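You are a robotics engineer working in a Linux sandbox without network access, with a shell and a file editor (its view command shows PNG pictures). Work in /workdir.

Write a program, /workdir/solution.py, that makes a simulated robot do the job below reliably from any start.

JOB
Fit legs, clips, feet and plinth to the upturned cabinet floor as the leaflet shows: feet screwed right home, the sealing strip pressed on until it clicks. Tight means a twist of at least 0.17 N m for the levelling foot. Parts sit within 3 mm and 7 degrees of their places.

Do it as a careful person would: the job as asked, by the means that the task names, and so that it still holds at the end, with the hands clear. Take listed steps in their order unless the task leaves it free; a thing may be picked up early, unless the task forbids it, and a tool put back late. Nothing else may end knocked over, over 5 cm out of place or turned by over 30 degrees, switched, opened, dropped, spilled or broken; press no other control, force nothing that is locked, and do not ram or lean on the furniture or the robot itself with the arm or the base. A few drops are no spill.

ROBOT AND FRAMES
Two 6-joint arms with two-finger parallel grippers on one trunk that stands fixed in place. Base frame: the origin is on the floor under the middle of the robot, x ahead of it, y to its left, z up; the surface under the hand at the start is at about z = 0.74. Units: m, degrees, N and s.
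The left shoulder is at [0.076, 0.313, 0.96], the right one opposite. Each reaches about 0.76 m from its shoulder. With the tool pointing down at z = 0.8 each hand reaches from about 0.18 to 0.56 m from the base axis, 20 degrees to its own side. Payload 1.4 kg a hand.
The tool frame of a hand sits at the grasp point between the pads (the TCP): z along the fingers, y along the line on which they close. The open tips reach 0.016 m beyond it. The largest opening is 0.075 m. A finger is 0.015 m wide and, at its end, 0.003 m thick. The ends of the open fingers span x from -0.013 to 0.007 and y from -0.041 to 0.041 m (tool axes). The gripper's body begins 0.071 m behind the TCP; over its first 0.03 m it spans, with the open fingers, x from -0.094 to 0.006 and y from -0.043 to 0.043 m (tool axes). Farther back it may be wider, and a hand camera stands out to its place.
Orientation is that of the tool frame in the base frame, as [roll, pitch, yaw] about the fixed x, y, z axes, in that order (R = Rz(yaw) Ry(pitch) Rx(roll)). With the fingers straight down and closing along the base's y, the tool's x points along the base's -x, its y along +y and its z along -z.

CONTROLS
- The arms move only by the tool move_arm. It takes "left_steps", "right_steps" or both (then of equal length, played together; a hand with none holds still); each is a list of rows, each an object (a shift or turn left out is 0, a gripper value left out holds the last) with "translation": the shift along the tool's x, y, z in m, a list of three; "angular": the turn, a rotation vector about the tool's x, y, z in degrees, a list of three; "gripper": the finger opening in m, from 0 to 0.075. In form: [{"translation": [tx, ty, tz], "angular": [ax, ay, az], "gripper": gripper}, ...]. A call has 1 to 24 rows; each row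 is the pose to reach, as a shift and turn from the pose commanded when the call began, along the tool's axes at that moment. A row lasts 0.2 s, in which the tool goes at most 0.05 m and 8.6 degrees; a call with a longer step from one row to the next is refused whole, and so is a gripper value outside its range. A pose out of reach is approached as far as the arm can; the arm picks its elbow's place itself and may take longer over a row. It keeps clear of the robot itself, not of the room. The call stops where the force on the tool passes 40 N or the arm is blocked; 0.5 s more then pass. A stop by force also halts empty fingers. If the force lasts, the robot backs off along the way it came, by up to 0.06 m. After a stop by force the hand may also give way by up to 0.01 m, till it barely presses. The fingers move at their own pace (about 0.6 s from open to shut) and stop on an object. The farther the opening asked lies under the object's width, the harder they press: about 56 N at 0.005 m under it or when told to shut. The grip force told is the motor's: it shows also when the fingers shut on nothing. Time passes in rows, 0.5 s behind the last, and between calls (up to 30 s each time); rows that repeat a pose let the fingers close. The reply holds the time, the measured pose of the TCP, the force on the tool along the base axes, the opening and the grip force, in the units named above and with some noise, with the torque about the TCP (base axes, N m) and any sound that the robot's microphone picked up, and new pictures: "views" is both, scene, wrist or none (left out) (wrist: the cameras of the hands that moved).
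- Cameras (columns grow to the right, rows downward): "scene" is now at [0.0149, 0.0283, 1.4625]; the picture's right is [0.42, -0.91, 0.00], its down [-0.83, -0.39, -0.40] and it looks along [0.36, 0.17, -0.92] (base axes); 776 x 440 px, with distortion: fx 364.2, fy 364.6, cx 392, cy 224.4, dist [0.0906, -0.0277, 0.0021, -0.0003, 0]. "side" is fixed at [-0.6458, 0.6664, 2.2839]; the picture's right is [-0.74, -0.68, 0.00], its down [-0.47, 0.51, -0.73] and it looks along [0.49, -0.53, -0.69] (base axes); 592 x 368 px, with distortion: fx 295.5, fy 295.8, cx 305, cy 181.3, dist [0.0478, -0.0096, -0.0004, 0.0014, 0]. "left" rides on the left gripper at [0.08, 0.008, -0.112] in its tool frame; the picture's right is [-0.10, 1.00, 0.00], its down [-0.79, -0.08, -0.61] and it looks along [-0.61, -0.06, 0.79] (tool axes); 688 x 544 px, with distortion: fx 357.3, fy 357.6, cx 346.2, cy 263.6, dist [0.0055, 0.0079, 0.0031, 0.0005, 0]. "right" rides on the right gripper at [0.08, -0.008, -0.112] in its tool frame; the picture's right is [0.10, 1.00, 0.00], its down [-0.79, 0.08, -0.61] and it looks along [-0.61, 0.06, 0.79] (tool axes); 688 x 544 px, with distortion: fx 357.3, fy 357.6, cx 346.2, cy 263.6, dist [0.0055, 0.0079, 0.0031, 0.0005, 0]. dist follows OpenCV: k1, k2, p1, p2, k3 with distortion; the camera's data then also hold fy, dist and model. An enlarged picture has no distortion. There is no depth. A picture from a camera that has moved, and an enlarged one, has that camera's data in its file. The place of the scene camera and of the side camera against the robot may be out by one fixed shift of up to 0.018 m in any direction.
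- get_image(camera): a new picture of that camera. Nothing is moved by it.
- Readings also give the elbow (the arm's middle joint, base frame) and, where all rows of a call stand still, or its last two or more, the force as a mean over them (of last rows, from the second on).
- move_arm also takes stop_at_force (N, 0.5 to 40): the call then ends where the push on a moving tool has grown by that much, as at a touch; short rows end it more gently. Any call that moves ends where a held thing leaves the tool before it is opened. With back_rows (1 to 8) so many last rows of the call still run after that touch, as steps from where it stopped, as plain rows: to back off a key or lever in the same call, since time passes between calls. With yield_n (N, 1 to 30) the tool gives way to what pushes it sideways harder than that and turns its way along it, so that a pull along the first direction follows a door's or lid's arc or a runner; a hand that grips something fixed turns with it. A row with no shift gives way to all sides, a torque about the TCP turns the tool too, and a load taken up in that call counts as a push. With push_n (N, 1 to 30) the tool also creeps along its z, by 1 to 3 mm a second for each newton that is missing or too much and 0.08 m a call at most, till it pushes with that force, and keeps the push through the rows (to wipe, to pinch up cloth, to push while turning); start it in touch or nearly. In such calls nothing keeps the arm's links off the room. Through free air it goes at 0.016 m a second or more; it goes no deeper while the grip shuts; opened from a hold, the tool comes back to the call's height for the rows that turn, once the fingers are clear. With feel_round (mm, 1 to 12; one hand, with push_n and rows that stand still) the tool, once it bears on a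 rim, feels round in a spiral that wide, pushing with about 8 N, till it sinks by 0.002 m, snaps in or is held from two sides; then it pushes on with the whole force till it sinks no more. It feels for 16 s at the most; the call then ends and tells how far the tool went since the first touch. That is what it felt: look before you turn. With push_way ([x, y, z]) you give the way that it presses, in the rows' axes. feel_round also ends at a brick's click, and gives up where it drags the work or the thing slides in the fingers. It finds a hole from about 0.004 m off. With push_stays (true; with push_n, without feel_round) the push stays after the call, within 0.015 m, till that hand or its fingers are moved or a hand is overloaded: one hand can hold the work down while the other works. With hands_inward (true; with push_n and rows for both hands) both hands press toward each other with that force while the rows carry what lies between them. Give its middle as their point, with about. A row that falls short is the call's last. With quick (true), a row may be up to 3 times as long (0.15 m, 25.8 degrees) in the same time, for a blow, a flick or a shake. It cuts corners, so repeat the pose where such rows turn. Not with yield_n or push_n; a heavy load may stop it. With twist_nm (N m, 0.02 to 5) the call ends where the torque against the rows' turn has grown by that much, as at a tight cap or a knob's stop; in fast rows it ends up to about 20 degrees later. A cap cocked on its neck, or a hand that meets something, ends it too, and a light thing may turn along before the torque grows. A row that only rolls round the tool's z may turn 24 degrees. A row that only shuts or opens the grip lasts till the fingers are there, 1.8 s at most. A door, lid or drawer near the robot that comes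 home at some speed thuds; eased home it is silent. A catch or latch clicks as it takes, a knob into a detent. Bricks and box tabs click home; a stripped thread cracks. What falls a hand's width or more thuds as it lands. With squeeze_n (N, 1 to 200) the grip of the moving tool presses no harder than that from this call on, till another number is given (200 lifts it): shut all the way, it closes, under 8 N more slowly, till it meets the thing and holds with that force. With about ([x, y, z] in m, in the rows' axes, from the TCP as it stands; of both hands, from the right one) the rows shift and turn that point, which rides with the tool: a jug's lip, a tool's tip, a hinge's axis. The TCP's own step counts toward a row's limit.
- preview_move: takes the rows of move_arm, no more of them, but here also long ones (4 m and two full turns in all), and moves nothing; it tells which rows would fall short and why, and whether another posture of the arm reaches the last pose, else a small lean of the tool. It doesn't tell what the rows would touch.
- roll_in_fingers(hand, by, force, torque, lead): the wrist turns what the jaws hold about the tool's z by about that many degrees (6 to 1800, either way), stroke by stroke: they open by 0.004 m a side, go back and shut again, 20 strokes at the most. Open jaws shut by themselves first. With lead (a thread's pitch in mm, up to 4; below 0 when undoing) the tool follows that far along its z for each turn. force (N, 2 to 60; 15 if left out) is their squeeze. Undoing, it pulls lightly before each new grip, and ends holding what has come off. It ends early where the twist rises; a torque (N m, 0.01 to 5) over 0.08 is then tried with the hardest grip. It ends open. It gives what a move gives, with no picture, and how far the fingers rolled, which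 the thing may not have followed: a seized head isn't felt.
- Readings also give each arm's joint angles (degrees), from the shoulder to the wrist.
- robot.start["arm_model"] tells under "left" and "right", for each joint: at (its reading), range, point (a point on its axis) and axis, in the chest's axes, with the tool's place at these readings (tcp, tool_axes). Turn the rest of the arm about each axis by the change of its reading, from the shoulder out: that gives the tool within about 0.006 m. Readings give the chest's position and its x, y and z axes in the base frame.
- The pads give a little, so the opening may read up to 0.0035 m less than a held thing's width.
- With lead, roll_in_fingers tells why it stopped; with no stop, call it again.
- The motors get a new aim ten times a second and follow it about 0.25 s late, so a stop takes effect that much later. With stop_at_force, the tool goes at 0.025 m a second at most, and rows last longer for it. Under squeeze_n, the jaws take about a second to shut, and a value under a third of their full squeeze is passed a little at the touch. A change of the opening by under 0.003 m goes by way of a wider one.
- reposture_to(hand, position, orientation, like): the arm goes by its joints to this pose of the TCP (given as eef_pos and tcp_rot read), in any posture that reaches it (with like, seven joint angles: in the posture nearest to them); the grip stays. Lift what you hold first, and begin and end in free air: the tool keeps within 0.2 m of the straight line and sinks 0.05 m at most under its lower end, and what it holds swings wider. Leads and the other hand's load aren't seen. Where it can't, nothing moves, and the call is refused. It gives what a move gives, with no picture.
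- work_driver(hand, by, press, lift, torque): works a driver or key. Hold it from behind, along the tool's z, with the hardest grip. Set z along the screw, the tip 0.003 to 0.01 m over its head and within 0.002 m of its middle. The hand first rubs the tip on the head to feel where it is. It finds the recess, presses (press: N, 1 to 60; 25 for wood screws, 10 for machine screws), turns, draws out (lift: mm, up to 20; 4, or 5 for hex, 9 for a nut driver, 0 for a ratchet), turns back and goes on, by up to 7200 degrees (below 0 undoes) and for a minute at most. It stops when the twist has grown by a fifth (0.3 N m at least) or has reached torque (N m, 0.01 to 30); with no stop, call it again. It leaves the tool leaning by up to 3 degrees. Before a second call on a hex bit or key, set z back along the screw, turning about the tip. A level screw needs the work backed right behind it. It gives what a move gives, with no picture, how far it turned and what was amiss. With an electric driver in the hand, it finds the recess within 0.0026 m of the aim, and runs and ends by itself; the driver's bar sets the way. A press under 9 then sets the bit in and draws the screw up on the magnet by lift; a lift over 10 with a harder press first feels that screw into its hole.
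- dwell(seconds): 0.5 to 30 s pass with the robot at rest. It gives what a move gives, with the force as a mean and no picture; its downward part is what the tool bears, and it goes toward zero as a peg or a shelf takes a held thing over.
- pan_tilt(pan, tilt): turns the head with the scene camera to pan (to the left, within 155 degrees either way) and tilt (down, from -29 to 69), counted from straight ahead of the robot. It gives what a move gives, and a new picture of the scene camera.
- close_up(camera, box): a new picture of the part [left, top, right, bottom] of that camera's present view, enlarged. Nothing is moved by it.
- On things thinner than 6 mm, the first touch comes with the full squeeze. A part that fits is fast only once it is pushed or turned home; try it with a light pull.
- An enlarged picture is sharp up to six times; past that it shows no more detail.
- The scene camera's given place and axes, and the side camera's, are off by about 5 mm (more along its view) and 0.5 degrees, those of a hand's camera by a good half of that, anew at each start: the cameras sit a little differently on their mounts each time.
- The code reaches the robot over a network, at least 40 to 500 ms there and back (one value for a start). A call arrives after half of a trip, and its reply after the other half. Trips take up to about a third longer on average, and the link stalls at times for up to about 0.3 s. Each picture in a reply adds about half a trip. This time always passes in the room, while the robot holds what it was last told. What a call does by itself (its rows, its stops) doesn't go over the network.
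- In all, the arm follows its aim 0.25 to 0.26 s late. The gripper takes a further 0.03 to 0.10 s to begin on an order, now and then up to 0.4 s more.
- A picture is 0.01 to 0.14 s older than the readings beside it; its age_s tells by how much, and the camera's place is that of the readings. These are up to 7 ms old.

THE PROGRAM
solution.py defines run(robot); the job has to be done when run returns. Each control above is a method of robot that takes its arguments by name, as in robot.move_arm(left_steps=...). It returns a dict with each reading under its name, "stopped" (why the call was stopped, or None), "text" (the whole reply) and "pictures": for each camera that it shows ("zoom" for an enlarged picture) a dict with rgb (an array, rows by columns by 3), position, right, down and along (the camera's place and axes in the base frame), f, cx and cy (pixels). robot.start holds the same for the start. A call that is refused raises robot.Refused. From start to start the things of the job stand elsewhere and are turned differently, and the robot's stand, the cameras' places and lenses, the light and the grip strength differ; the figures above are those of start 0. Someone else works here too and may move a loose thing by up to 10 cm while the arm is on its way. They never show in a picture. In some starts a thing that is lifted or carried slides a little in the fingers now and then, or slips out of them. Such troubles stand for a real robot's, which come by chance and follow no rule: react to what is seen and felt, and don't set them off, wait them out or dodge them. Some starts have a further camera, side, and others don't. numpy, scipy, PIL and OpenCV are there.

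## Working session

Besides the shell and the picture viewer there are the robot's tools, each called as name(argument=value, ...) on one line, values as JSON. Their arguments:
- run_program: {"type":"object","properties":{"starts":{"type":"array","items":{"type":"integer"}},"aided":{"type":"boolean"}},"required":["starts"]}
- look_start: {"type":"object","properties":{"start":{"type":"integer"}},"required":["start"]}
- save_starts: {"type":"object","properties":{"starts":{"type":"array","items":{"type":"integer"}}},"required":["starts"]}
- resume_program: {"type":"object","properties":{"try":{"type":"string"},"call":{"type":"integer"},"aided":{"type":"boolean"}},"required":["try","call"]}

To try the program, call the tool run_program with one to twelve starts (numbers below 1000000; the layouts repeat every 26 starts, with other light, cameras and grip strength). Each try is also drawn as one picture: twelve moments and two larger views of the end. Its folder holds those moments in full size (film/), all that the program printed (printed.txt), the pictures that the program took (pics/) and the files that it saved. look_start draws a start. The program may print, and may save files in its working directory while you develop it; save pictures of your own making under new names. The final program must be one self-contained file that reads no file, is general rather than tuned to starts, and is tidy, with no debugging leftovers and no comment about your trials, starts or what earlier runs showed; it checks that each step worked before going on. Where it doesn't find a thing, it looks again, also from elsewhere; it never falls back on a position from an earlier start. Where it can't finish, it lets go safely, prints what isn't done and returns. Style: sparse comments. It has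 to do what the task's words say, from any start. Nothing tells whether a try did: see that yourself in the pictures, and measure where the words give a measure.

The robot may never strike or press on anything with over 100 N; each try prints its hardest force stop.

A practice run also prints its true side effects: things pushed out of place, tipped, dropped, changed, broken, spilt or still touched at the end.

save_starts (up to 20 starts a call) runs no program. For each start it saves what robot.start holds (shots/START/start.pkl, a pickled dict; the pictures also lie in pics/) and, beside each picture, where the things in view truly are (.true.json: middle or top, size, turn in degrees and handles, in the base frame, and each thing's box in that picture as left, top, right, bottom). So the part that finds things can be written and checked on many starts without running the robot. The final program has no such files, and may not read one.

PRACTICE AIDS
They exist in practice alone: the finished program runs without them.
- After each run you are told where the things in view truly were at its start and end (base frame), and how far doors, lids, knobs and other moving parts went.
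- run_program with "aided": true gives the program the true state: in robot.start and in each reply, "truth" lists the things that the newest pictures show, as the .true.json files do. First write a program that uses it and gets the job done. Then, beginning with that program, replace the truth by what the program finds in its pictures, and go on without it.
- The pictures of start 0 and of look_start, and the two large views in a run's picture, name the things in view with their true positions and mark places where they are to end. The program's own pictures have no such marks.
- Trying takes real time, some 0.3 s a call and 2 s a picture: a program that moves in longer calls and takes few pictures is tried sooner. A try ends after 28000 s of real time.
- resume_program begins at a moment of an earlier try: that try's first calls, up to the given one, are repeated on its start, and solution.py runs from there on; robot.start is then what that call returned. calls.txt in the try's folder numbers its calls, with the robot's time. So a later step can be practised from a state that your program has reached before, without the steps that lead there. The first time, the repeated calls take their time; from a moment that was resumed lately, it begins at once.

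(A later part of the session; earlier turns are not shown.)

```bash
cd /workdir; ls; wc -l src/*.py exp/*.py tools/*; cat build.sh; sed -n 1,330p src/job.py
```

```text
build.sh
exp
out
pics
runs
shots
solution.py
src
src_018
src_019
src_020
src_021
src_023
src_025
src_026
start0
tools
   326 src/arm.py
   308 src/find.py
   116 src/geo.py
   755 src/job.py
   120 src/parts.py
   303 src/plan.py
   168 src/shape.py
   302 src/vision.py
   358 src/world.py
   134 exp/base0.py
    49 exp/bench_long.py
    10 exp/cal1.py
    38 exp/cal2.py
    26 exp/cl.py
    43 exp/dev.py
    15 exp/drift.py
    50 exp/dry.py
    22 exp/e.py
    17 exp/e1.py
    25 exp/e10.py
    24 exp/e2.py
    47 exp/e3.py
    32 exp/e4.py
    24 exp/e5.py
   111 exp/e6.py
    31 exp/e7.py
   138 exp/e8.py
    34 exp/e9.py
     3 exp/ed.py
    24 exp/ek1.py
     6 exp/fd0.py
    18 exp/fd1.py
    49 exp/fd2.py
     9 exp/fd3.py
    23 exp/feas.py
    48 exp/fing.py
    79 exp/harness.py
     8 exp/hook1.py
    65 exp/kin0.py
     6 exp/lag.py
    21 exp/lags.py
    48 exp/lib.py
     9 exp/off.py
     8 exp/one.py
    10 exp/pathchk.py
    22 exp/replay.py
    41 exp/sh1.py
   103 exp/shapes0.py
    12 exp/sl.py
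    23 exp/st.py
    27 exp/st2.py
     6 exp/survonly.py
    40 exp/sv.py
    10 exp/t1.py
    15 exp/t10.py
    25 exp/t11.py
     7 exp/t2.py
    20 exp/t3.py
    11 exp/t4.py
    15 exp/t5.py
    13 exp/t6.py
    12 exp/t7.py
     5 exp/t8.py
    19 exp/t9.py
    35 exp/tn1.py
    26 exp/tn2.py
    11 exp/tw.py
    51 exp/util0.py
     5 exp/v1.py
     6 exp/v2.py
    13 exp/why.py
    10 tools/dc.py
     9 tools/dj.py
     3 tools/dryall.sh
     6 tools/ft.py
    11 tools/jt.py
    10 tools/lay.py
    11 tools/lay2.py
     3 tools/lg.sh
    30 tools/rect.py
    14 tools/sheet.py
    14 tools/ter.py
     7 tools/tr.py
    14 tools/track.py
     7 tools/tx.py
    24 tools/verdict.py
    13 tools/whole.py
  4819 total
#!/bin/bash
cd /workdir; cat src/{geo,shape,vision,parts,arm,plan,find,world,job}.py "$@" > solution.py; python3 -c "import ast;ast.parse(open('solution.py').read())"; wc -l solution.py


# ---------------------------------------------------------------- choosing what to do

STANDS = {LEG: [I3, I3] + [ry(94) @ rz(turn) for turn in range(0, 360, 90)], CLIP: [I3, ry(180)], FOOT: [I3], PLINTH: [I3],
          STRIP: [I3, rx(90), rx(-90)]}
EASY, SCOOP_OPEN = 18, 0.06
MEETINGS = np.array([(0.36, -0.05, 1.0), (0.36, 0.08, 1.0), (0.43, 0.0, 1.02), (0.4, 0.05, 0.95)])


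def on_brackets(part):
    return part.shape is PLINTH and part.pose[2, 1] < -0.8


def aloft(shape, count=2500):
    """Poses of a part, turned at random, in the free air before the robot."""
    poses = np.tile(np.eye(4), (count, 1, 1))
    poses[:, :3, :3] = Rotation.random(count, random_state=DICE).as_matrix()
    poses[:, :3, 3] = DICE.choice(MEETINGS, count) - poses[:, :3, :3] @ shape.middle
    return poses


class Planner:
    """Weighs the ways to take a part up and bring it to a slot: straight, by setting it down, or from hand to hand."""

    def __init__(self, world):
        self.world, self.shunned = world, []

    def costs(self, arm, poses, widths, terrain, rise=0.05, openings=None):
        """The costs of any array of tool poses; those like a pose that gave trouble are dearer."""
        flat = poses.reshape(-1, 4, 4)
        widths = np.broadcast_to(widths, poses.shape[:-2]).ravel()
        costs = pose_costs(arm, flat, widths, widths + PLAY_ROOM if openings is None else np.ravel(openings), terrain, rise)
        costs += 8 * np.maximum((root(arm.hand)[1] - flat[:, 1, 3]) * -SIDE[arm.hand], 0)
        tries = sum(np.exp(-(((flat - T)[:, :3] / [0.5, 0.5, 0.5, 0.04]) ** 2).sum((1, 2)))
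                    for other, T in self.shunned if other is arm)
        return (costs + 4 * tries * (1 + tries)).reshape(poses.shape[:-2])

    def fitting(self, arm, slot, poses, widths, terrain):
        askew = (poses[..., 0, 3] / 0.03) ** 2 * (slot.shape is PLINTH)
        return askew + self.costs(arm, slot.pose @ poses, widths, terrain, max(slot.way_in[0, 2], 50) * MM)

    def finishes(self, shape, slots, terrain):
        """For each arm and usual grasp, the cost of fitting a part that is held so."""
        grasps, finishes = usual_grasps(shape), {}
        for arm in self.world.arms.values():
            costs = [self.fitting(arm, slot, grasps.poses, grasps.widths, terrain)[alike(shape)] for slot in slots]
            finishes[arm] = grasps.costs + (np.min(costs, (0, 1)) if slots else np.inf)
        return finishes

    def rests(self, shape, stands, terrain, finishes):
        """Poses in which a part, so turned, can be set down on a free, flat spot, and what it costs to go on from there."""
        count, grasps, middle = 150000 if shape.radius > 0.1 else 3000, usual_grasps(shape), self.world.floor.pose[1, 3]
        poses = np.tile(np.eye(4), (count, 1, 1))
        poses[:, :3, :3] = Rotation.from_rotvec(DICE.uniform(0, 360, (count, 1)) * UP, True).as_matrix() @ DICE.choice(stands, count)
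        poses[:, :2, 3] = DICE.uniform((0.2, middle - 0.45), (0.62, middle + 0.45), (count, 2))
        for points in (surface(shape, 0.1), surface(shape)):
            spots = carried(poses, points)
            top = terrain.height(spots, 6).max(1)
            poses[:, 2, 3] += top - spots[..., 2].min(1)
            on_table = (spots[..., :2] > self.world.extent[0] + 0.03).all((1, 2))
            poses = poses[on_table & (top - terrain.height(spots).min(1) < MM) & (top < TABLE_Z + 0.02)]
        poses = poses[fewest(DICE.random(len(poses)) / np.exp(-abs(poses[:, 1, 3] - middle) / 0.15), 250)]
        onward = np.full(len(poses), 60.0)
        for arm, finish in finishes.items():
            some = fewest(finish + DICE.random(len(finish)) * 3, 70)
            again = self.costs(arm, poses[:, None] @ grasps.poses[some], grasps.widths[some], terrain)
            onward = np.minimum(onward, (again + finish[some]).min(1, initial=np.inf))
        for part in self.world.loose():
            onward += 5 * np.exp(-(np.linalg.norm(poses[:, :3, 3] - part.middle, axis=-1) / 0.07) ** 2)
        return poses, onward + 4

    def meeting(self, shape, giver, grasp, width, terrain, finishes):
        """The cost of handing a part over, its pose for that, and the grasp of the hand that takes it."""
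        taker, grasps = giver.partner, usual_grasps(shape)
        finish = np.minimum(finishes[taker], finishes[giver] + 20)
        hand = Solids([Frame(grasp, None, HAND)] + [Frame(grasp @ at(0, side * (width + more) / 2 / MM), None, finger.shape)
                                                   for side, finger in zip((-1, 1), giver.fingers) for more in (0, 0.02)])
        some = fewest(finish, 500)
        points = carried(grasps.poses[some], hand_points(grasps.widths[some], grasps.widths[some] + 0.02))
        clear = np.min([hand.distance((points - back * grasps.poses[some, None, :3, 2]).reshape(-1, 3), 0.04)
                        .reshape(points.shape[:2]).min(1) for back in (0, 0.03)], 0)
        costs = np.where(clear > 0.004, finish[some] + 0.05 / np.maximum(clear, MM), np.inf)
        best = fewest(costs + DICE.random(len(costs)), 50)
        some, costs, poses = some[best], costs[best], aloft(shape)

        def strain(arm, tools):
            room = np.minimum(arm.roughly(tools)[1], arm.roughly(tools @ at(z=-60))[1])
            return np.where(room > 6, 25 / np.maximum(room, 6), np.inf)

        given = strain(giver, poses @ grasp)
        poses, given = poses[fewest(given, 600)], given[fewest(given, 600)]
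        costs = given[:, None] + strain(taker, poses[:, None] @ grasps.poses[some]) + costs
        for i, j in zip(*np.unravel_index(fewest(costs.ravel(), 400), costs.shape)):
            tools = poses[i] @ np.array([grasp, grasps.poses[some[j]], grasps.poses[some[j]] @ at(z=-55)])
            given, *taking = carried(tools, hand_points(OPEN, OPEN))
            held, (ours, *theirs) = apply(poses[i], surface(shape)), map(Arm.bones, (giver, taker, taker), tools)
            apart = min(cdist(ours, np.vstack(theirs)).min() - 0.06, cdist(ours, np.vstack([held, *taking])).min(),
                        cdist(np.vstack(theirs), np.vstack([held, given])).min())
            if apart > 0.08 and terrain.room(np.vstack([held, given, *taking]), 0.024) > 0:
                return costs[i, j] + 6, poses[i], grasps[some[j]]
        return np.inf, None, None

    def facing(self, poses):
        """How squarely the head sees the brackets of a plinth in these poses, from -1 to 1."""
        return (unit(self.world.head.pose[:3, 3] - poses[..., :3, 3]) * poses[..., :3, 1]).sum(-1)

    def showing(self, arm):
        """A tool pose in which the head sees the brackets of the plinth in the hand."""
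        poses, terrain = aloft(PLINTH, 8000), self.world.terrain()
        poses = poses[self.facing(poses) > 0.6]
        poses = poses[terrain.room(carried(poses, surface(PLINTH)), 0.024) > 0]
        tools = poses @ inv(arm.load.local)
        costs = self.costs(arm, tools, arm.width, terrain, 0) + np.linalg.norm(arm.roughly(tools)[0] - arm.g, axis=1)
        return tools[fewest(costs - 8 * self.facing(poses), 1)[0]]

    def lifts(self, part, terrain):
        """The shifts that get a part free, the last one first; a long one has to come out from under the robot's shelf."""
        spots = apply(part.pose, surface(part.shape))
        buried, under = (terrain.height(spots, 2) - spots[:, 2]).max(), self.world.slab.pose[0, 3] + 0.17 - spots[:, 0].min()
        rise = np.clip(buried + 0.015, 0.045, 0.1)
        if under < 0.008 or part.shape.radius < 0.1:
            return [rise * UP]
        return [np.array([under, 0, rise]), np.clip(buried + 0.008, 0.02, rise) * UP]

    def taking(self, arm, part, grasps, terrain, near=None):
        """What it costs to get the fingers round a part; for the arm that is near, turning the hand counts too."""
        tools = part.pose @ grasps.starts
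        costs = self.costs(arm, tools, grasps.widths, terrain, openings=grasps.openings)
        costs += np.where(arm.roughly(pose(None, self.lifts(part, terrain)[0]) @ part.pose @ grasps.poses)[1] > 1, 0, np.inf)
        if arm is near:
            costs += np.linalg.norm(tools[:, :3, :3] - arm.pose[:3, :3], axis=(1, 2)).clip(0, 0.7) * 6 - 4
        return costs

    def odd_takes(self, part, terrain, near):
        """For each arm the best odd grasps, with the cost of taking them. More are drawn while they are few."""
        takes = {arm: usual_grasps(part.shape)[:0] for arm in self.world.arms.values()}
        for seed in range(12):
            odd = odd_grasps(part, terrain, seed)
            for arm in takes:
                some = odd.dearer(self.taking(arm, part, odd, terrain, near)).best(1500)
                play = some.play(part.shape)
                takes[arm] += some[play > 0].dearer(3 * (0.003 / play[play > 0]) ** 2)
            if sum(len(some.costs) for some in takes.values()) > 400:
                break
        return [(arm, some.best(200)) for arm, some in takes.items()]

    def pick(self, part, slots, near=None, straight=False):
        """The cost, the arm and the grasp of the best way to take a part up."""
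        shape, terrain, options = part.shape, self.world.terrain(part), [(np.inf, None, None)]
        finishes, usual, takes = self.finishes(shape, slots, terrain), usual_grasps(shape), []

        def consider(arm, grasps, onward):
            options.extend(((grasps.costs + onward)[i], arm, grasps[i]) for i in fewest(grasps.costs + onward, 1))

        for arm in finishes:
            takes.append((arm, usual.dearer(self.taking(arm, part, usual, terrain, near))))
            consider(*takes[-1], finishes[arm] - usual.costs)
        if min(option[0] for option in options) > EASY and not straight:
            rests, onward = self.rests(shape, STANDS[shape], terrain, finishes)
            for arm, grasps in self.odd_takes(part, terrain, near):
                takes.append((arm, grasps))
                for slot in slots:
                    poses = np.array(SAME[shape][::1 + 2 * (shape is FOOT)])[:, None] @ grasps.poses
                    consider(arm, grasps, self.fitting(arm, slot, poses, grasps.widths, terrain).min(0))
            for arm, grasps in takes:
                grasps = grasps.best(40, 2)
                puts = self.costs(arm, rests[:, None] @ grasps.poses, grasps.widths, terrain) + onward[:, None]
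                consider(arm, grasps, puts.min(0, initial=np.inf))
                grasps = grasps[:12:2]
                consider(arm, grasps, [self.meeting(shape, arm, *way, terrain, finishes)[0] for way in zip(grasps.poses, grasps.widths)])
        return min(options, key=lambda option: option[0])

    def scoop(self, part):
        """For a plinth that lies on its brackets: the arm, its way to get one fingertip under an edge, and the grasp."""
        terrain, points, options = self.world.terrain(part), hand_points(SCOOP_OPEN, SCOOP_OPEN), [(np.inf, None, None, None)]
        for arm, edge, x, dip, flip in itertools.product(self.world.arms.values(), (0, 100), range(-60, 61, 5),
                                                         range(27, 43, 3), (0, 180)):
            way, corner = unit((50 - edge) * part.pose[:3, 2] * [1, 1, 0]), apply(part.pose, np.array([x, 0, edge]) * MM)
            R, low = np.stack([np.cross(UP, way), UP, way], 1) @ rx(dip), terrain.height(corner + 0.012 * way) + 0.0046
            under = np.clip(corner[2] - low, 0.005, 0.01) / math.tan(math.radians(dip))
            T = pose(R, [*(corner + under * way)[:2], low]) @ pose(None, [0, SCOOP_OPEN / 2, 0] - TIP) @ pose(rz(flip))
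            before = shifted(T, -0.005 * way)
            path = np.array([shifted(before @ at(z=-30), 0.04 * UP), before @ at(z=-30), before, shifted(T, 0.002 * way - MM * UP)])
            g, room = arm.roughly(np.array([*path, shifted(T, 0.07 * UP)]))
            if room.min() <= 3 or terrain.room(arm.wrist(g), 0.012).min() < 0:
                continue
            if (free := terrain.room(carried(np.array([*path[1:3], T]), points), NEED).min()) >= 0:
                inside = under / math.cos(math.radians(dip)) / MM - TIP[2] / MM
                grasps = [at(x, -8, abs(edge - 20)) @ pose(ry(1.8 * edge) @ rz(turn)) @ at(z=inside - 20) for turn in (0, 180)]
                grasp = min(grasps, key=lambda grasp: gap(part.pose @ grasp, T)[1])
                options.append((dip / 4 + (x / 35) ** 2 + 12 / room.min() + 0.008 / (free + MM), arm, path, grasp))
        return min(options, key=lambda option: option[0])[1:]

    def nudge(self, part):
        """The arm that can push a lying plinth away from the board, its pose beside the edge, and the push."""
        world, terrain = self.world, self.world.terrain(part)
        near, far = sorted(apply(part.pose, np.array([(0, -8, 0), (0, -8, 100)]) * MM),
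                           key=lambda edge: abs(edge[1] - world.floor.pose[1, 3]))
        way, across = unit((far - near) * [1, 1, 0]), apply(part.pose, part.shape.corners)[:, 1]
        space = world.extent[1, 1] - across.max() if way[1] > 0 else across.min() - world.extent[0, 1]
        push = (0.014 + min(space + 0.012, 0.04)) * way
        tools = np.array([pose(rz(heading(way) + turn) @ rx(lean) @ ry(180 - tilt), near - 0.014 * way) @ pose(None, -TIP)
                          for turn, lean, tilt in itertools.product((-90, 90), range(-40, 41, 10), range(-45, 46, 15))])
        costs = {arm: self.costs(arm, np.array([tools, pose(None, push) @ tools]), 0.0, terrain).sum(0)
                 for arm in world.arms.values()}
        arm = min(costs, key=lambda arm: costs[arm].min())
        if space < 0 or not np.isfinite(costs[arm].min()):
            raise Trouble('no finger fits under the plinth')
        return arm, tools[costs[arm].argmin()], push

    def stroke(self, foot):
        """The arm that can turn a foot farthest in one stroke, its grasp at the start, and the stroke's angle."""
        terrain, options = self.world.terrain(foot), []
        for arm, tilt in itertools.product(self.world.arms.values(), range(-60, 61, 10)):
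            grasps = np.array([at(z=24) @ pose(rz(-turn) @ ry(180 - tilt)) @ at(z=-3) for turn in range(0, 360, 6)])
            tools = pose(None, foot.pose[:3, 3]) @ grasps
            good = np.tile((self.costs(arm, tools, 0.055, terrain, 0.04) < 11) & (arm.roughly(tools)[1] > 7), 2)
            for first, grasp in enumerate(grasps):
                span = 6 * (np.append(good[first:first + 40], False).argmin() - 1)
                options.append((span * (1 - abs(tilt) / 200), arm, grasp, span))
        _, arm, grasp, span = max(options, key=lambda option: option[0])
        if span < 30:
            raise Trouble('no hand can turn the foot')
        return arm, grasp, span


# ---------------------------------------------------------------- the job

FAULTS, PATIENCE = (Trouble, ArithmeticError, LookupError, ValueError, cv2.error), 25
THREAD, PITCH, FREE_TURN, TIGHT = 9.0, 3.0, 1000, 0.45
STAGES = {LEG: (20.5, 8, -3), CLIP: (77, 64, 50, 38, 27, 13, -3), FOOT: (9.5, -3), PLINTH: (31.5, 19, 8), STRIP: (12.5, -0.5)}
PECKS = np.array([(0, 0, 0), (0, 1, 0), (0, -1, 0), (1, 0, 1), (-1, 0, -1), (0, 0.4, -1), (0, -0.4, 1)])
PECK_SIZE = {LEG: (3, 3, 3), CLIP: (2, 2, 4), FOOT: (3, 3, 0), PLINTH: (2, 1.3, 0.6), STRIP: (0, 1.2, 0.5)}


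class Slot:
    """A part's place on the floor. It is lowered there through the stages (mm); a foot or strip is then made fast."""

    def __init__(self, world, shape, seat):
        self.world, self.shape, self.seat, self.stages = world, shape, seat, STAGES[shape]
        # The plinth's brackets have to come in under the feet.
        self.step, aside = (2, -12) if shape is PLINTH else (3, 0)
        top = self.stages[0] + 3 * self.step
        self.way_in = np.array([(0, 2 * aside, self.stages[0] + 18), (0, aside, top + 1), (0, 0, top)])
        self.aim, self.leeway = 0.0, {PLINTH: 2.0, STRIP: 1.8}.get(shape, 3)
        self.fill(None)

    def fill(self, part):
        self.part, self.done = part, part is not None and self.shape not in (FOOT, STRIP)
        self.turned, self.free_turn = 0.0, 0
        if part is not None:
            part.put(self.pose, self.world.floor)

    @property
    def pose(self):
        return self.world.floor.pose @ self.seat @ at(z=THREAD * (self.shape is FOOT))

    def offset(self, part):
        return (apply(inv(self.pose), part.middle) - part.shape.middle) / MM

    def holds(self, part, leeway=3):
        offset, (low, high) = self.offset(part), {FOOT: (-THREAD - 3, 8), STRIP: (-4, 7)}.get(self.shape, (-3, 3))
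        return (np.linalg.norm(offset[:2]) < leeway and low < offset[2] < high
                and turn_between(self.shape, part.pose, self.pose) < 7 + 3 * (self.shape is FOOT))


class Job:
    def __init__(self, robot):
        self.world = World(robot)
        self.planner = Planner(self.world)
        self.slots, self.attempt, self.brackets_unseen = [], None, False
        for shape, seats in ((LEG, [at(x, y, LEG_SEAT) for x, y in SOCKETS]),
                             (CLIP, [at(x, y, LEG_SEAT + CLIP_SEAT) for x, y in SOCKETS[:2]]),
                             (FOOT, [at(x, y, LEG_SEAT + FOOT_SEAT) for x, y in SOCKETS]),
                             (PLINTH, [PLINTH_SEAT]), (STRIP, [PLINTH_SEAT @ STRIP_SEAT])):
            self.slots += [Slot(self.world, shape, seat) for seat in seats]

    @property
    def clicked(self):
        return any(arm.snapped for arm in self.world.arms.values())

    @property
    def to_do(self):
        return [slot for slot in self.slots if not (self.clicked if slot.shape is STRIP else slot.done)]

    def take_stock(self):
        self.world.survey()
        for slot in self.slots:
            if slot.part not in self.world.parts:
                slot.fill(next((part for part in self.world.loose(slot.shape) if slot.holds(part) and slot.shape is not STRIP), None))

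    def advance(self):
        """Does the next step in the leaflet's order."""
        shape = self.to_do[0].shape
        slots = [slot for slot in self.to_do if slot.shape is shape]
        started = [slot for slot in slots if slot.part is not None]
        if self.world.laden:
            self.deliver(self.world.laden, slots)
        elif started:
            (self.screw if shape is FOOT else self.click)(started[0])
        elif self.world.loose(shape):
            for arm in self.world.arms.values():
                arm.mishaps = 0
            self.fetch(self.world.loose(shape), slots)
        else:
            raise Trouble(f'no {NAME[shape]} is to be seen')

    def fetch(self, parts, slots):
        """Takes up the handiest of these parts, or else a part that is in its way."""
        world, planner, shape = self.world, self.planner, parts[0].shape
        for straight in (True, False):
            (cost, arm, _), part = min(((planner.pick(part, slots, straight=straight), part) for part in parts),
                                       key=lambda plan: plan[0][0])
            if cost <= EASY or on_brackets(part):
                break
        if not np.isfinite(cost):
            arm = min(world.arms.values(), key=lambda arm: np.linalg.norm(part.middle - root(arm.hand)))
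        LOG('FETCH', NAME[shape], part.middle, arm.hand, 'cost %.1f' % cost, TRUTH(part))  #D
        studies, near = world.visit(arm, part), None
        self.brackets_unseen |= shape is PLINTH and part.pose[2, 1:3].max() < 0.9
        if on_brackets(part):
            return self.scoop(part, studies)

        def above():
            return shifted(part.pose @ grasp.starts, 0.05 * way_out(part.pose @ grasp.starts))

        for _ in range(6):
            cost, arm, grasp = planner.pick(part, slots, near)
            if not np.isfinite(cost):
```

```bash
cd /workdir; sed -n 330,760p src/job.py
```

```text
            if not np.isfinite(cost):
                neighbours = world.neighbours(part, 0.08)
                if not slots or not neighbours:
                    raise Trouble(f'no way to take up the {NAME[shape]}')
                return self.fetch([neighbours[DICE.integers(len(neighbours))]], [])
            self.attempt, ease = (arm, part.pose @ grasp.starts), planner.taking(arm, part, grasp, world.terrain(part))
            LOG('plan', arm.hand, 'cost %.1f' % cost, 'grasp', grasp.poses[:3, 3] * 1e3, 'w %.0f/%.0f' % (grasp.widths * 1e3, grasp.openings * 1e3), 'tilt in part %.0f world %.0f' % (angle(grasp.poses[:3, 2], -UP), angle(above()[:3, 2], -UP)), 'take %.1f' % ease)  #D
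            if near is not arm or not arm.is_near(above()):
                world.park(arm.partner)
                roomy = world.terrain().room(apply(above(), hand_points(OPEN, OPEN)), NEED) >= 0
                arm.grip(OPEN if roomy else grasp.openings)
                world.travel(arm, above(), views='wrist')
                world.examine(arm, part, studies)
            if arm.is_near(above()) and planner.taking(arm, part, grasp, world.terrain(part)) < ease + 4:
                return self.take(arm, part, grasp)
            near = arm
        raise Trouble(f'the {NAME[shape]} does not hold still')

    def take(self, arm, part, grasp):
        T = part.pose @ grasp.starts
        above, *steps = (shifted(T, rise * MM * way_out(T)) for rise in (50, 33, 28, 23))
        arm.line(above, grip=grasp.openings, rest=0)
        arm.exit = [above]
        arm.steer(steps, TIP)
        free = arm.force
        arm.line(T, 0.006)
        if np.linalg.norm(arm.force - free) < 4:
            arm.settle(T, TIP, within=0.0015)
        LOG('at', tw(T, arm.pose), arm.force)  #D
        if np.linalg.norm(arm.pose[:3, 3] - T[:3, 3]) > 0.006:
            raise Trouble(f'the fingers did not get round the {NAME[part.shape]}')
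        self.shut(arm, part, grasp)
        arm.exit = [shifted(arm.pose, lift) for lift in self.planner.lifts(part, self.world.terrain())]
        for slot in self.slots:
            if slot.shape is part.shape is PLINTH and gap(part.pose, slot.pose)[0] < 0.04:
                arm.exit = [pose(part.pose[:3, :3], apply(slot.pose, spot * MM)) @ grasp.poses for spot in slot.way_in]
        arm.withdraw(views='wrist')
        self.world.check_load(arm)

    def shut(self, arm, part, grasp):
        arm.grip(0.0)
        LOG('shut %.1f of %.1f' % (arm.width * 1e3, grasp.widths * 1e3), arm.grip_force, arm.force)  #D
        if arm.width < 0.006 and part.parent is None:
            self.world.parts.remove(part)
            self.world.empty.append(part.middle)
        low, high = (0.018, grasp.openings - MM) if part.shape is LEG else (grasp.widths - 0.005, grasp.widths + 0.004)
        if not low < arm.width < high:
            raise Trouble(f'the fingers did not shut on the {NAME[part.shape]} as they should')
        arm.hold(part, grasp.poses)

    def scoop(self, part, studies):
        world, near = self.world, None
        for _ in range(5):
            arm, path, grasp = self.planner.scoop(part)
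            if arm is None:
                return self.nudge(part, studies)
            if arm is near and arm.is_near(path[0]):
                break
            world.park(arm.partner)
            world.travel(arm, path[0], SCOOP_OPEN, views='wrist')
            world.examine(arm, part, studies)
            near = arm
        else:
            raise Trouble('the plinth does not hold still')
        above, start, before, T = path
        arm.exit = [above, start]
        arm.line(start, rest=0)
        arm.steer([blend(start, before, share) for share in (0.1, 0.25, 0.4, 0.55)], TIP)
        arm.line(before, 0.003, rest=0)
        arm.line(T, 0.003)
        LOG('under', tw(T, arm.pose), arm.force)  #D
        arm.grip(0.0)
        LOG('shut %.1f' % (arm.width * 1e3), arm.grip_force, arm.force)  #D
        if not 0.012 < arm.width < 0.032:
            raise Trouble('the fingers did not shut on the plinth as they should')
        arm.hold(part, grasp)
        arm.exit = [shifted(T, 0.075 * UP)]
        arm.withdraw(views='wrist')
        world.check_load(arm)

    def nudge(self, part, studies):
        arm, T, _ = self.planner.nudge(part)
        self.world.park(arm.partner)
        self.world.travel(arm, shifted(T, 0.045 * UP), 0.0, views='wrist')
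        self.world.examine(arm, part, studies)
        pusher, T, push = self.planner.nudge(part)
        if pusher is arm and arm.is_near(shifted(T, 0.045 * UP)):
            arm.exit = [shifted(T, 0.045 * UP)]
            arm.steer([shifted(T, rise * MM * UP) for rise in (33, 26, 19, 12)], TIP)
            arm.line(T, 0.004, rest=0)
            arm.line(shifted(T, push), 0.004)
            part.local = shifted(part.local, push - 0.011 * unit(push))
            arm.exit = [shifted(T, 0.6 * push + 0.045 * UP), shifted(T, 0.6 * push)]
            arm.withdraw()

    def deliver(self, arm, slots):
        world, planner, part = self.world, self.planner, arm.load
        terrain, shape = world.terrain(), part.shape
        world.park(arm.partner)
        slots = [slot for slot in slots if slot.shape is shape and slot.part is None]
        if slots and shape is PLINTH and self.brackets_unseen and arm.mishaps < 2:
            return self.show(arm)
        same, options = np.array(SAME[shape]), []
        for slot in slots * (arm.mishaps < 2):
            costs = planner.fitting(arm, slot, same @ arm.grasp, arm.width + 0.002, terrain)
            options.append((costs.min(), self.insert, slot, same[costs.argmin()]))
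        if min([option[0] for option in options], default=np.inf) > 16:
            finishes = planner.finishes(shape, slots, terrain)
            if slots and arm.mishaps < 2:
                cost, *meeting = planner.meeting(shape, arm, arm.grasp, arm.width, terrain, finishes)
                options.append((cost, self.hand_over, *meeting))
            # Where it cannot be stood up, it is let go low over the table with the hand pointing down.
            anyhow = [ry(180 + tilt) @ part.local[:3, :3] for tilt in range(-60, 61, 15)]
            for stands, drop in ((STANDS[shape], 0), (anyhow, 0.004), (anyhow, 0.02)):
                rests, onward = planner.rests(shape, stands, terrain, finishes)
                rests = pose(None, drop * UP) @ rests
                costs = planner.costs(arm, rests @ arm.grasp, arm.width + 0.002, terrain) + onward
                costs += (4 + 10 * arm.mishaps) * np.linalg.norm(rests[:, :3, 3] - part.pose[:3, 3], axis=1)
                options += [(costs[i], self.set_down, rests[i]) for i in fewest(costs + bool(drop) * 900 * rests[:, 2, 3], 1)]
                if any(np.isfinite(option[0]) for option in options):
                    break
        cost, action, *how = min(options, key=lambda option: option[0], default=(np.inf, None))
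        LOG('DELIVER', NAME[shape], arm.hand, [(o[1].__name__, round(float(o[0]), 1)) for o in options])  #D
        if not np.isfinite(cost):
            raise Trouble(f'no place for the {NAME[shape]}')
        action(arm, *how)

    def confirm(self, arm, doubtful=False, views=None):
        if not self.world.check_load(arm, doubtful, views):
            raise Trouble(f'the {NAME[arm.load.shape]} is not seen in the hand')

    def show(self, arm):
        """Turns the plinth's brackets to the head, since only they tell its upper edge from its lower one."""
        self.attempt = arm, self.planner.showing(arm)
        self.world.travel(*self.attempt, views='wrist')
        self.confirm(arm, True)
        self.brackets_unseen = self.planner.facing(arm.load.pose) < 0.4
        LOG('SHOWN', self.brackets_unseen, TRUTH(arm.load))  #D

    def release(self, arm, pushing=True):
        """Lets the part go where it is, and lifts the hand."""
        part, arm.load, T = arm.load, None, arm.pose
        part.put(part.pose)
        arm.exit = [shifted(T, 0.055 * way_out(T))]
        if pushing:
            arm.trim[:] = 0
            arm.follow([T])
        arm.grip(arm.width + PLAY_ROOM + 0.003)
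        arm.trim[:] = 0
        arm.withdraw(views='wrist')

    def set_down(self, arm, rest):
        part, self.attempt = arm.load, (arm, rest @ arm.grasp)
        self.world.travel(arm, shifted(rest, 0.045 * UP) @ inv(part.local), views='wrist')
        seen = self.world.check_load(arm)
        if turn_between(part.shape, part.pose, rest) > 20:
            raise Trouble(f'the {NAME[part.shape]} has turned in the hand')
        rest, arm.exit = min((rest @ same for same in SAME[part.shape]), key=lambda T: gap(T, part.pose)[1]), [arm.pose]
        if seen:
            arm.line(shifted(rest, 0.008 * UP) @ inv(part.local))
            arm.line(shifted(rest, -0.002 * UP) @ inv(part.local), 0.003)
        else:
            with contextlib.suppress(Stopped):
                arm.line(shifted(rest, -0.01 * UP) @ inv(part.local), 0.003, stop_at_force=7)
        self.release(arm)

    def hand_over(self, giver, meeting, grasp):
        world, part, taker = self.world, giver.load, giver.partner
        world.travel(giver, meeting @ inv(part.local), views='wrist')
        self.confirm(giver, part.shape is PLINTH)
        if turn_between(part.shape, part.pose, meeting) > 25 or giver.mishaps > 1:
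            return
        world.travel(taker, part.pose @ grasp.poses @ at(z=-55), OPEN, views='wrist')
        taker.exit, view, held = [taker.pose], world.look(taker), part.local
        part.expect(round_middle(part, 1.5, 4))
        share, _ = world.refit([view], part, 2 * part.spread)
        seen, part.local = part.pose, held
        T = (seen if share > 0.35 else part.pose) @ grasp.poses
        taker.line(T @ at(z=-35), grip=grasp.widths + 0.02, rest=0)
        taker.steer([T @ at(z=-30), T @ at(z=-25)], TIP)
        taker.line(T, 0.007)
        LOG('reach', tw(T, taker.pose), taker.force)  #D
        self.shut(taker, part, grasp)
        giver.load, giver.exit, taker.exit = None, [giver.pose @ at(z=-60)], []
        giver.grip(giver.width + 0.02)
        giver.withdraw()
        world.park(giver)
        world.check_load(taker)

    def insert(self, arm, slot, same):
        """Brings the part over its slot, looks twice, lowers it and lets go."""
        world, part, shape = self.world, arm.load, slot.shape
        self.attempt = arm, slot.pose @ same @ arm.grasp

        def tool(x, y, rise, turn=0.0):
            return slot.pose @ at(slot.aim + x, y, rise) @ pose(rz(turn)) @ same @ inv(part.local)

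        def origin():
            return (part.local @ inv(same))[:3, 3]

        hovers = [tool(*slot.way_in[0])]
        if shape is LEG:
            around = np.array([tool(*slot.way_in[0] + rz(turn) @ [55, 0, 0]) for turn in range(0, 360, 45)])
            hovers += list(around[self.planner.costs(arm, around, arm.width, world.terrain(), 0.02) < 12])
        world.travel(arm, max(hovers, key=lambda T: world.clearness(arm, part, T)), views='wrist')
        self.confirm(arm, shape is PLINTH)
        if gap(part.pose @ inv(same), slot.pose)[1] > 12 or arm.mishaps > 1:
            return
        arm.exit = [tool(*spot) for spot in slot.way_in]
        if shape is PLINTH:
            arm.settle(arm.exit[0], origin(), 0.002)
        for T in arm.exit[:-1]:
            arm.line(T, 0.008, rest=0)
        arm.line(arm.exit[-1], 0.005, views='wrist')
        views = world.views_of(arm, part)
        if shape is not LEG:
            self.confirm(arm, views=views)
        if shape is STRIP:
            slot.seat = self.plinth_seat(views) @ STRIP_SEAT
        self.lower(arm, slot, tool, origin())
        self.release(arm, shape is not PLINTH)
        self.inspect(arm, slot, part, same)

    def plinth_seat(self, views):
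        """Where the plinth stands within the play of its clips; the strip clicks only right on it."""
        plinth = next(slot.part for slot in self.slots if slot.shape is PLINTH)
        plinth.local = PLINTH_SEAT
        plinth.expect(level(0.4, 1.5))
        traced = fit(views, [plinth], self.world.bodies, [plinth], (6, 4, 2.5, 2))
        LOG('plinth seat', tw(PLINTH_SEAT, plinth.local), '%.2f %d' % support(traced, within=1.6), TRUTH(plinth))  #D
        return plinth.local

    def lower(self, arm, slot, tool, point):
        """Lowers the part stage by stage; where it stands on a rim, it tries again a little to the side."""
        shape, aim = slot.shape, np.zeros(3)
        for stage, (clear, rise) in enumerate(zip(slot.stages, slot.stages[1:])):
            for x, y, turn in aim + PECKS * PECK_SIZE[shape]:
                for _ in range(2 * (stage == 0 or (aim != (x, y, turn)).any())):
                    miss = arm.steer([tool(x, y, clear + steps * slot.step, turn) for steps in (3, 2, 1, 0)], point)
                    LOG('  entry', miss * 1e3, 'F', arm.force, 'trim', np.degrees(arm.trim))  #D
                    free = arm.force[2]
                    if np.linalg.norm(miss[:2]) < 1.3 * MM:
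                        break
                arm.line(tool(x, y, rise, turn), 0.003)
                place = apply(inv(slot.pose) @ arm.pose, point) / MM
                LOG('  stage', rise, np.array([x, y, turn]), place, 'F', arm.force, 'M', arm.moment, HEARD(arm))  #D
                if rise < 0:
                    sunk = place[2] < (3 if shape is FOOT else 5) or shape is STRIP and self.clicked
                else:
                    sunk = place[2] < rise + 5 and (arm.force[2] < free + 9 or shape is PLINTH)
                if sunk:
                    aim = np.array([x, y, turn])
                    break
            else:
                raise Trouble(f'the {NAME[shape]} does not go in')
        if shape is PLINTH:
            # Pushed onto the floor it would slide aside, so it is let go just above it.
            miss = arm.steer([tool(0, 0, rise) for rise in (6.5, 5, 3.5, 2)], point)
            LOG('  last', miss * 1e3, 'F', arm.force, 'M', arm.moment)  #D
            if np.linalg.norm(miss) > 5 * MM:
                raise Trouble('the plinth went down beside its place')
        elif shape is STRIP and not self.clicked:
            arm.press(tool(x, y, 0, turn), -14 * UP)
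            LOG('  push', apply(inv(slot.pose) @ arm.pose, point) / MM, 'F', arm.force, HEARD(arm))  #D

    def inspect(self, arm, slot, part, same):
        """Looks whether a part sits in its slot. One that is only off its middle stays loose, to be set in again."""
        views, shape = self.world.views_of(arm, part), slot.shape
        part.put(slot.pose @ same)
        part.expect({LEG: spreads(1, (0.5, 0.5, 1.5)), CLIP: spreads(1.5, (0.8, 0.8, 5)), FOOT: spreads(1.5, (0.8, 0.8, 5))}
                    .get(shape, spreads(1, (2, 1, 3))))
        share, _ = self.world.refit(views, part, spreads(2, (2, 2, 6)))
        LOG('INSPECT', NAME[shape], slot.offset(part), TRUTH(part))  #D
        if share >= 0.45 and slot.holds(part, slot.leeway) or shape is STRIP and self.clicked:
            slot.fill(part)
            slot.free_turn = FREE_TURN
            LOG('FITTED', NAME[shape], TRUTH(part))  #D
        elif share >= 0.45 and shape in (PLINTH, STRIP) and slot.holds(part, 6):
            slot.aim, slot.leeway = slot.aim - slot.offset(part)[0] / 2, slot.leeway + 0.35
        else:
            raise Trouble(f'the {NAME[shape]} is not in its place')

    def screw(self, slot):
        """Turns a foot in strokes, the last bit in small steps, until the twist shows that it is tight."""
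        world, foot, wary, tight = self.world, slot.part, False, False
        arm, grasp, span = self.planner.stroke(foot)
        LOG('SCREW', arm.hand, span, 'tilt %.0f' % angle(grasp[:3, 2], -UP))  #D

        def tool(turn, press=1.2):
            return pose(rz(-turn), foot.pose[:3, 3] - (press + PITCH * turn / 360) * MM * UP) @ grasp

        self.attempt = arm, tool(0)
        world.park(arm.partner)
        world.travel(arm, tool(0, -35), 0.066, views='wrist')
        world.look(arm)
        while not tight:
            arm.exit = [tool(0, -40)]
            arm.line(tool(0, 0), 0.008, views='wrist')
            world.look(arm)
            arm.settle(tool(0, 0), within=MM)
            arm.grip(0.0)
            if not 0.043 < arm.width < 0.052:
                raise Trouble('the fingers did not shut on the foot as they should')
            start, brisk = arm.pose, 0 if wary else int(np.clip(slot.free_turn - slot.turned, 0, span))
            try:
                arm.follow([tool(turn) for turn in range(0, brisk + 1, 6)], **({'twist_nm': 0.22} if brisk else {}))
                for turn in range(brisk + 3, span + 1, 3):
                    arm.follow([tool(turn)])
                    if tight := arm.moment[2] > TIGHT:
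                        break
                wary = False
            except Stopped:
                wary = True
            turn = (20 - heading((arm.pose @ inv(start))[:3, 0])) % 360 - 20
            slot.turned += turn
            LOG('  stroke %.0f total %.0f' % (turn, slot.turned), 'w %.1f' % (arm.width * 1e3), 'F', arm.force, 'M', arm.moment, arm.reply['stopped'], HEARD(arm))  #D
            foot.local = slot.seat @ at(z=max(THREAD - PITCH * slot.turned / 360, 0))
            arm.exit = [shifted(arm.pose, 0.04 * UP)]
            arm.grip(0.066)
            if arm.adrift:
                arm.anchor()
            if slot.turned > 2 * FREE_TURN and not tight:
                slot.turned = slot.free_turn = 0
                raise Trouble('the foot does not go down its thread')
            world.floor.spread = world.floor.spread + level(*((2, 4) if wary or tight else (0.3, 0.7)))
            if not tight:
                arm.follow([tool(back, -PITCH * back / 360) for back in np.arange(max(turn, 0), -1, -6)], rest=0)
        arm.withdraw(views='wrist')
        view, foot.local = world.look(arm), slot.seat
        foot.expect(spreads(1, (0.5, 0.5, 4)))
        share, _ = world.refit([view], foot, spreads(1, (1, 1, 4)))
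        if share < 0.45 or foot.local[2, 3] - slot.seat[2, 3] > 0.0025:
            raise Trouble('the foot is not right home')
        foot.local, slot.done = slot.seat, True
        LOG('TIGHT', TRUTH(foot))  #D

    def click(self, slot):
        """Presses the strip with shut fingers, in the middle and then toward its ends, until it clicks."""
        world, terrain = self.world, self.world.terrain()
        for x in (0, -90, 90):
            tools = np.array([slot.pose @ at(x, 0, 14) @ pose(rz(turn) @ ry(180 - tilt)) @ pose(None, -TIP)
                              for turn in range(0, 360, 15) for tilt in (0, -15, 15, -30, 30)])
            costs = {arm: self.planner.costs(arm, pose(None, 0.012 * UP) @ tools, 0.0, terrain) + 20 * (1 + tools[:, 2, 2])
                     for arm in world.arms.values()}
            arm = min(costs, key=lambda arm: costs[arm].min())
            T = tools[costs[arm].argmin()]
            self.attempt = arm, T
            world.park(arm.partner)
            world.travel(arm, shifted(T, 0.03 * UP), 0.0, views='wrist')
            world.look(arm)
            arm.exit = [shifted(T, 0.03 * UP)]
            arm.steer([shifted(T, rise * MM * UP) for rise in (16, 11, 6)], TIP)
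            arm.line(T, 0.003)
            for force in (10, 18, 26):
                if not self.clicked:
                    arm.press(T, -force * UP, TIP)
                    LOG('  press', x, force, tw(T, arm.pose), 'F', arm.force, HEARD(arm))  #D
            arm.line(T)
            arm.withdraw()
            if self.clicked:
                return
        slot.part.put(slot.part.pose)
        slot.fill(None)
        raise Trouble('the sealing strip does not click')

    def recover(self):
        """Brings the hands back into free air after a trouble."""
        self.planner.shunned += [self.attempt] * (self.attempt is not None)
        self.attempt = None
        for arm in self.world.arms.values():
            part, arm.load = arm.load, None
            carrying = part is not None and not (part.shape is STRIP and self.clicked)
            width = 0.0 if carrying else arm.width + (PLAY_ROOM + 0.003) * (arm.grip_force > 3)
            try:
                arm.grip(width)
            except Stopped:
                arm.grip(width)
            if carrying and arm.width > 0.006:
                arm.load, arm.mishaps = part, arm.mishaps + 1
            arm.withdraw()

    def stand_back(self):
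        """Sets down whatever a hand still holds, and takes the hands away."""
        for arm in 3 * list(self.world.arms.values()):
            try:
                if arm.load is not None or arm.exit or arm.adrift:
                    self.recover()
                if arm.load is not None:
                    self.deliver(arm, [])
                self.world.park(arm)
            except (*FAULTS, self.world.robot.Refused) as trouble:
                print('Trouble:', trouble)

    def work(self):
        troubles, unsure, shaken = 0, self.world.floor is None, False
        for _ in range(150):
            try:
                if shaken:
                    self.recover()
                    shaken = False
                if (unsure or not self.to_do) and not self.world.laden:
                    self.take_stock()
                    unsure = False
                if not self.to_do:
                    break
                CHECKPOINT(self)  #D
                self.attempt = None
                self.advance()
            except (*FAULTS, self.world.robot.Refused) as trouble:
                print('Trouble:', trouble)
                ONTROUBLE(self)  #D
                troubles, unsure, shaken = troubles + 1, True, True
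                if troubles > PATIENCE:
                    break

    def run(self):
        try:
            self.work()
        finally:
            self.stand_back()
            left = [NAME[slot.shape] for slot in self.to_do]
            print('Not done: ' + ', '.join(left) if left else 'All parts are fitted.')


def run(robot):
    Job(robot).run()
```

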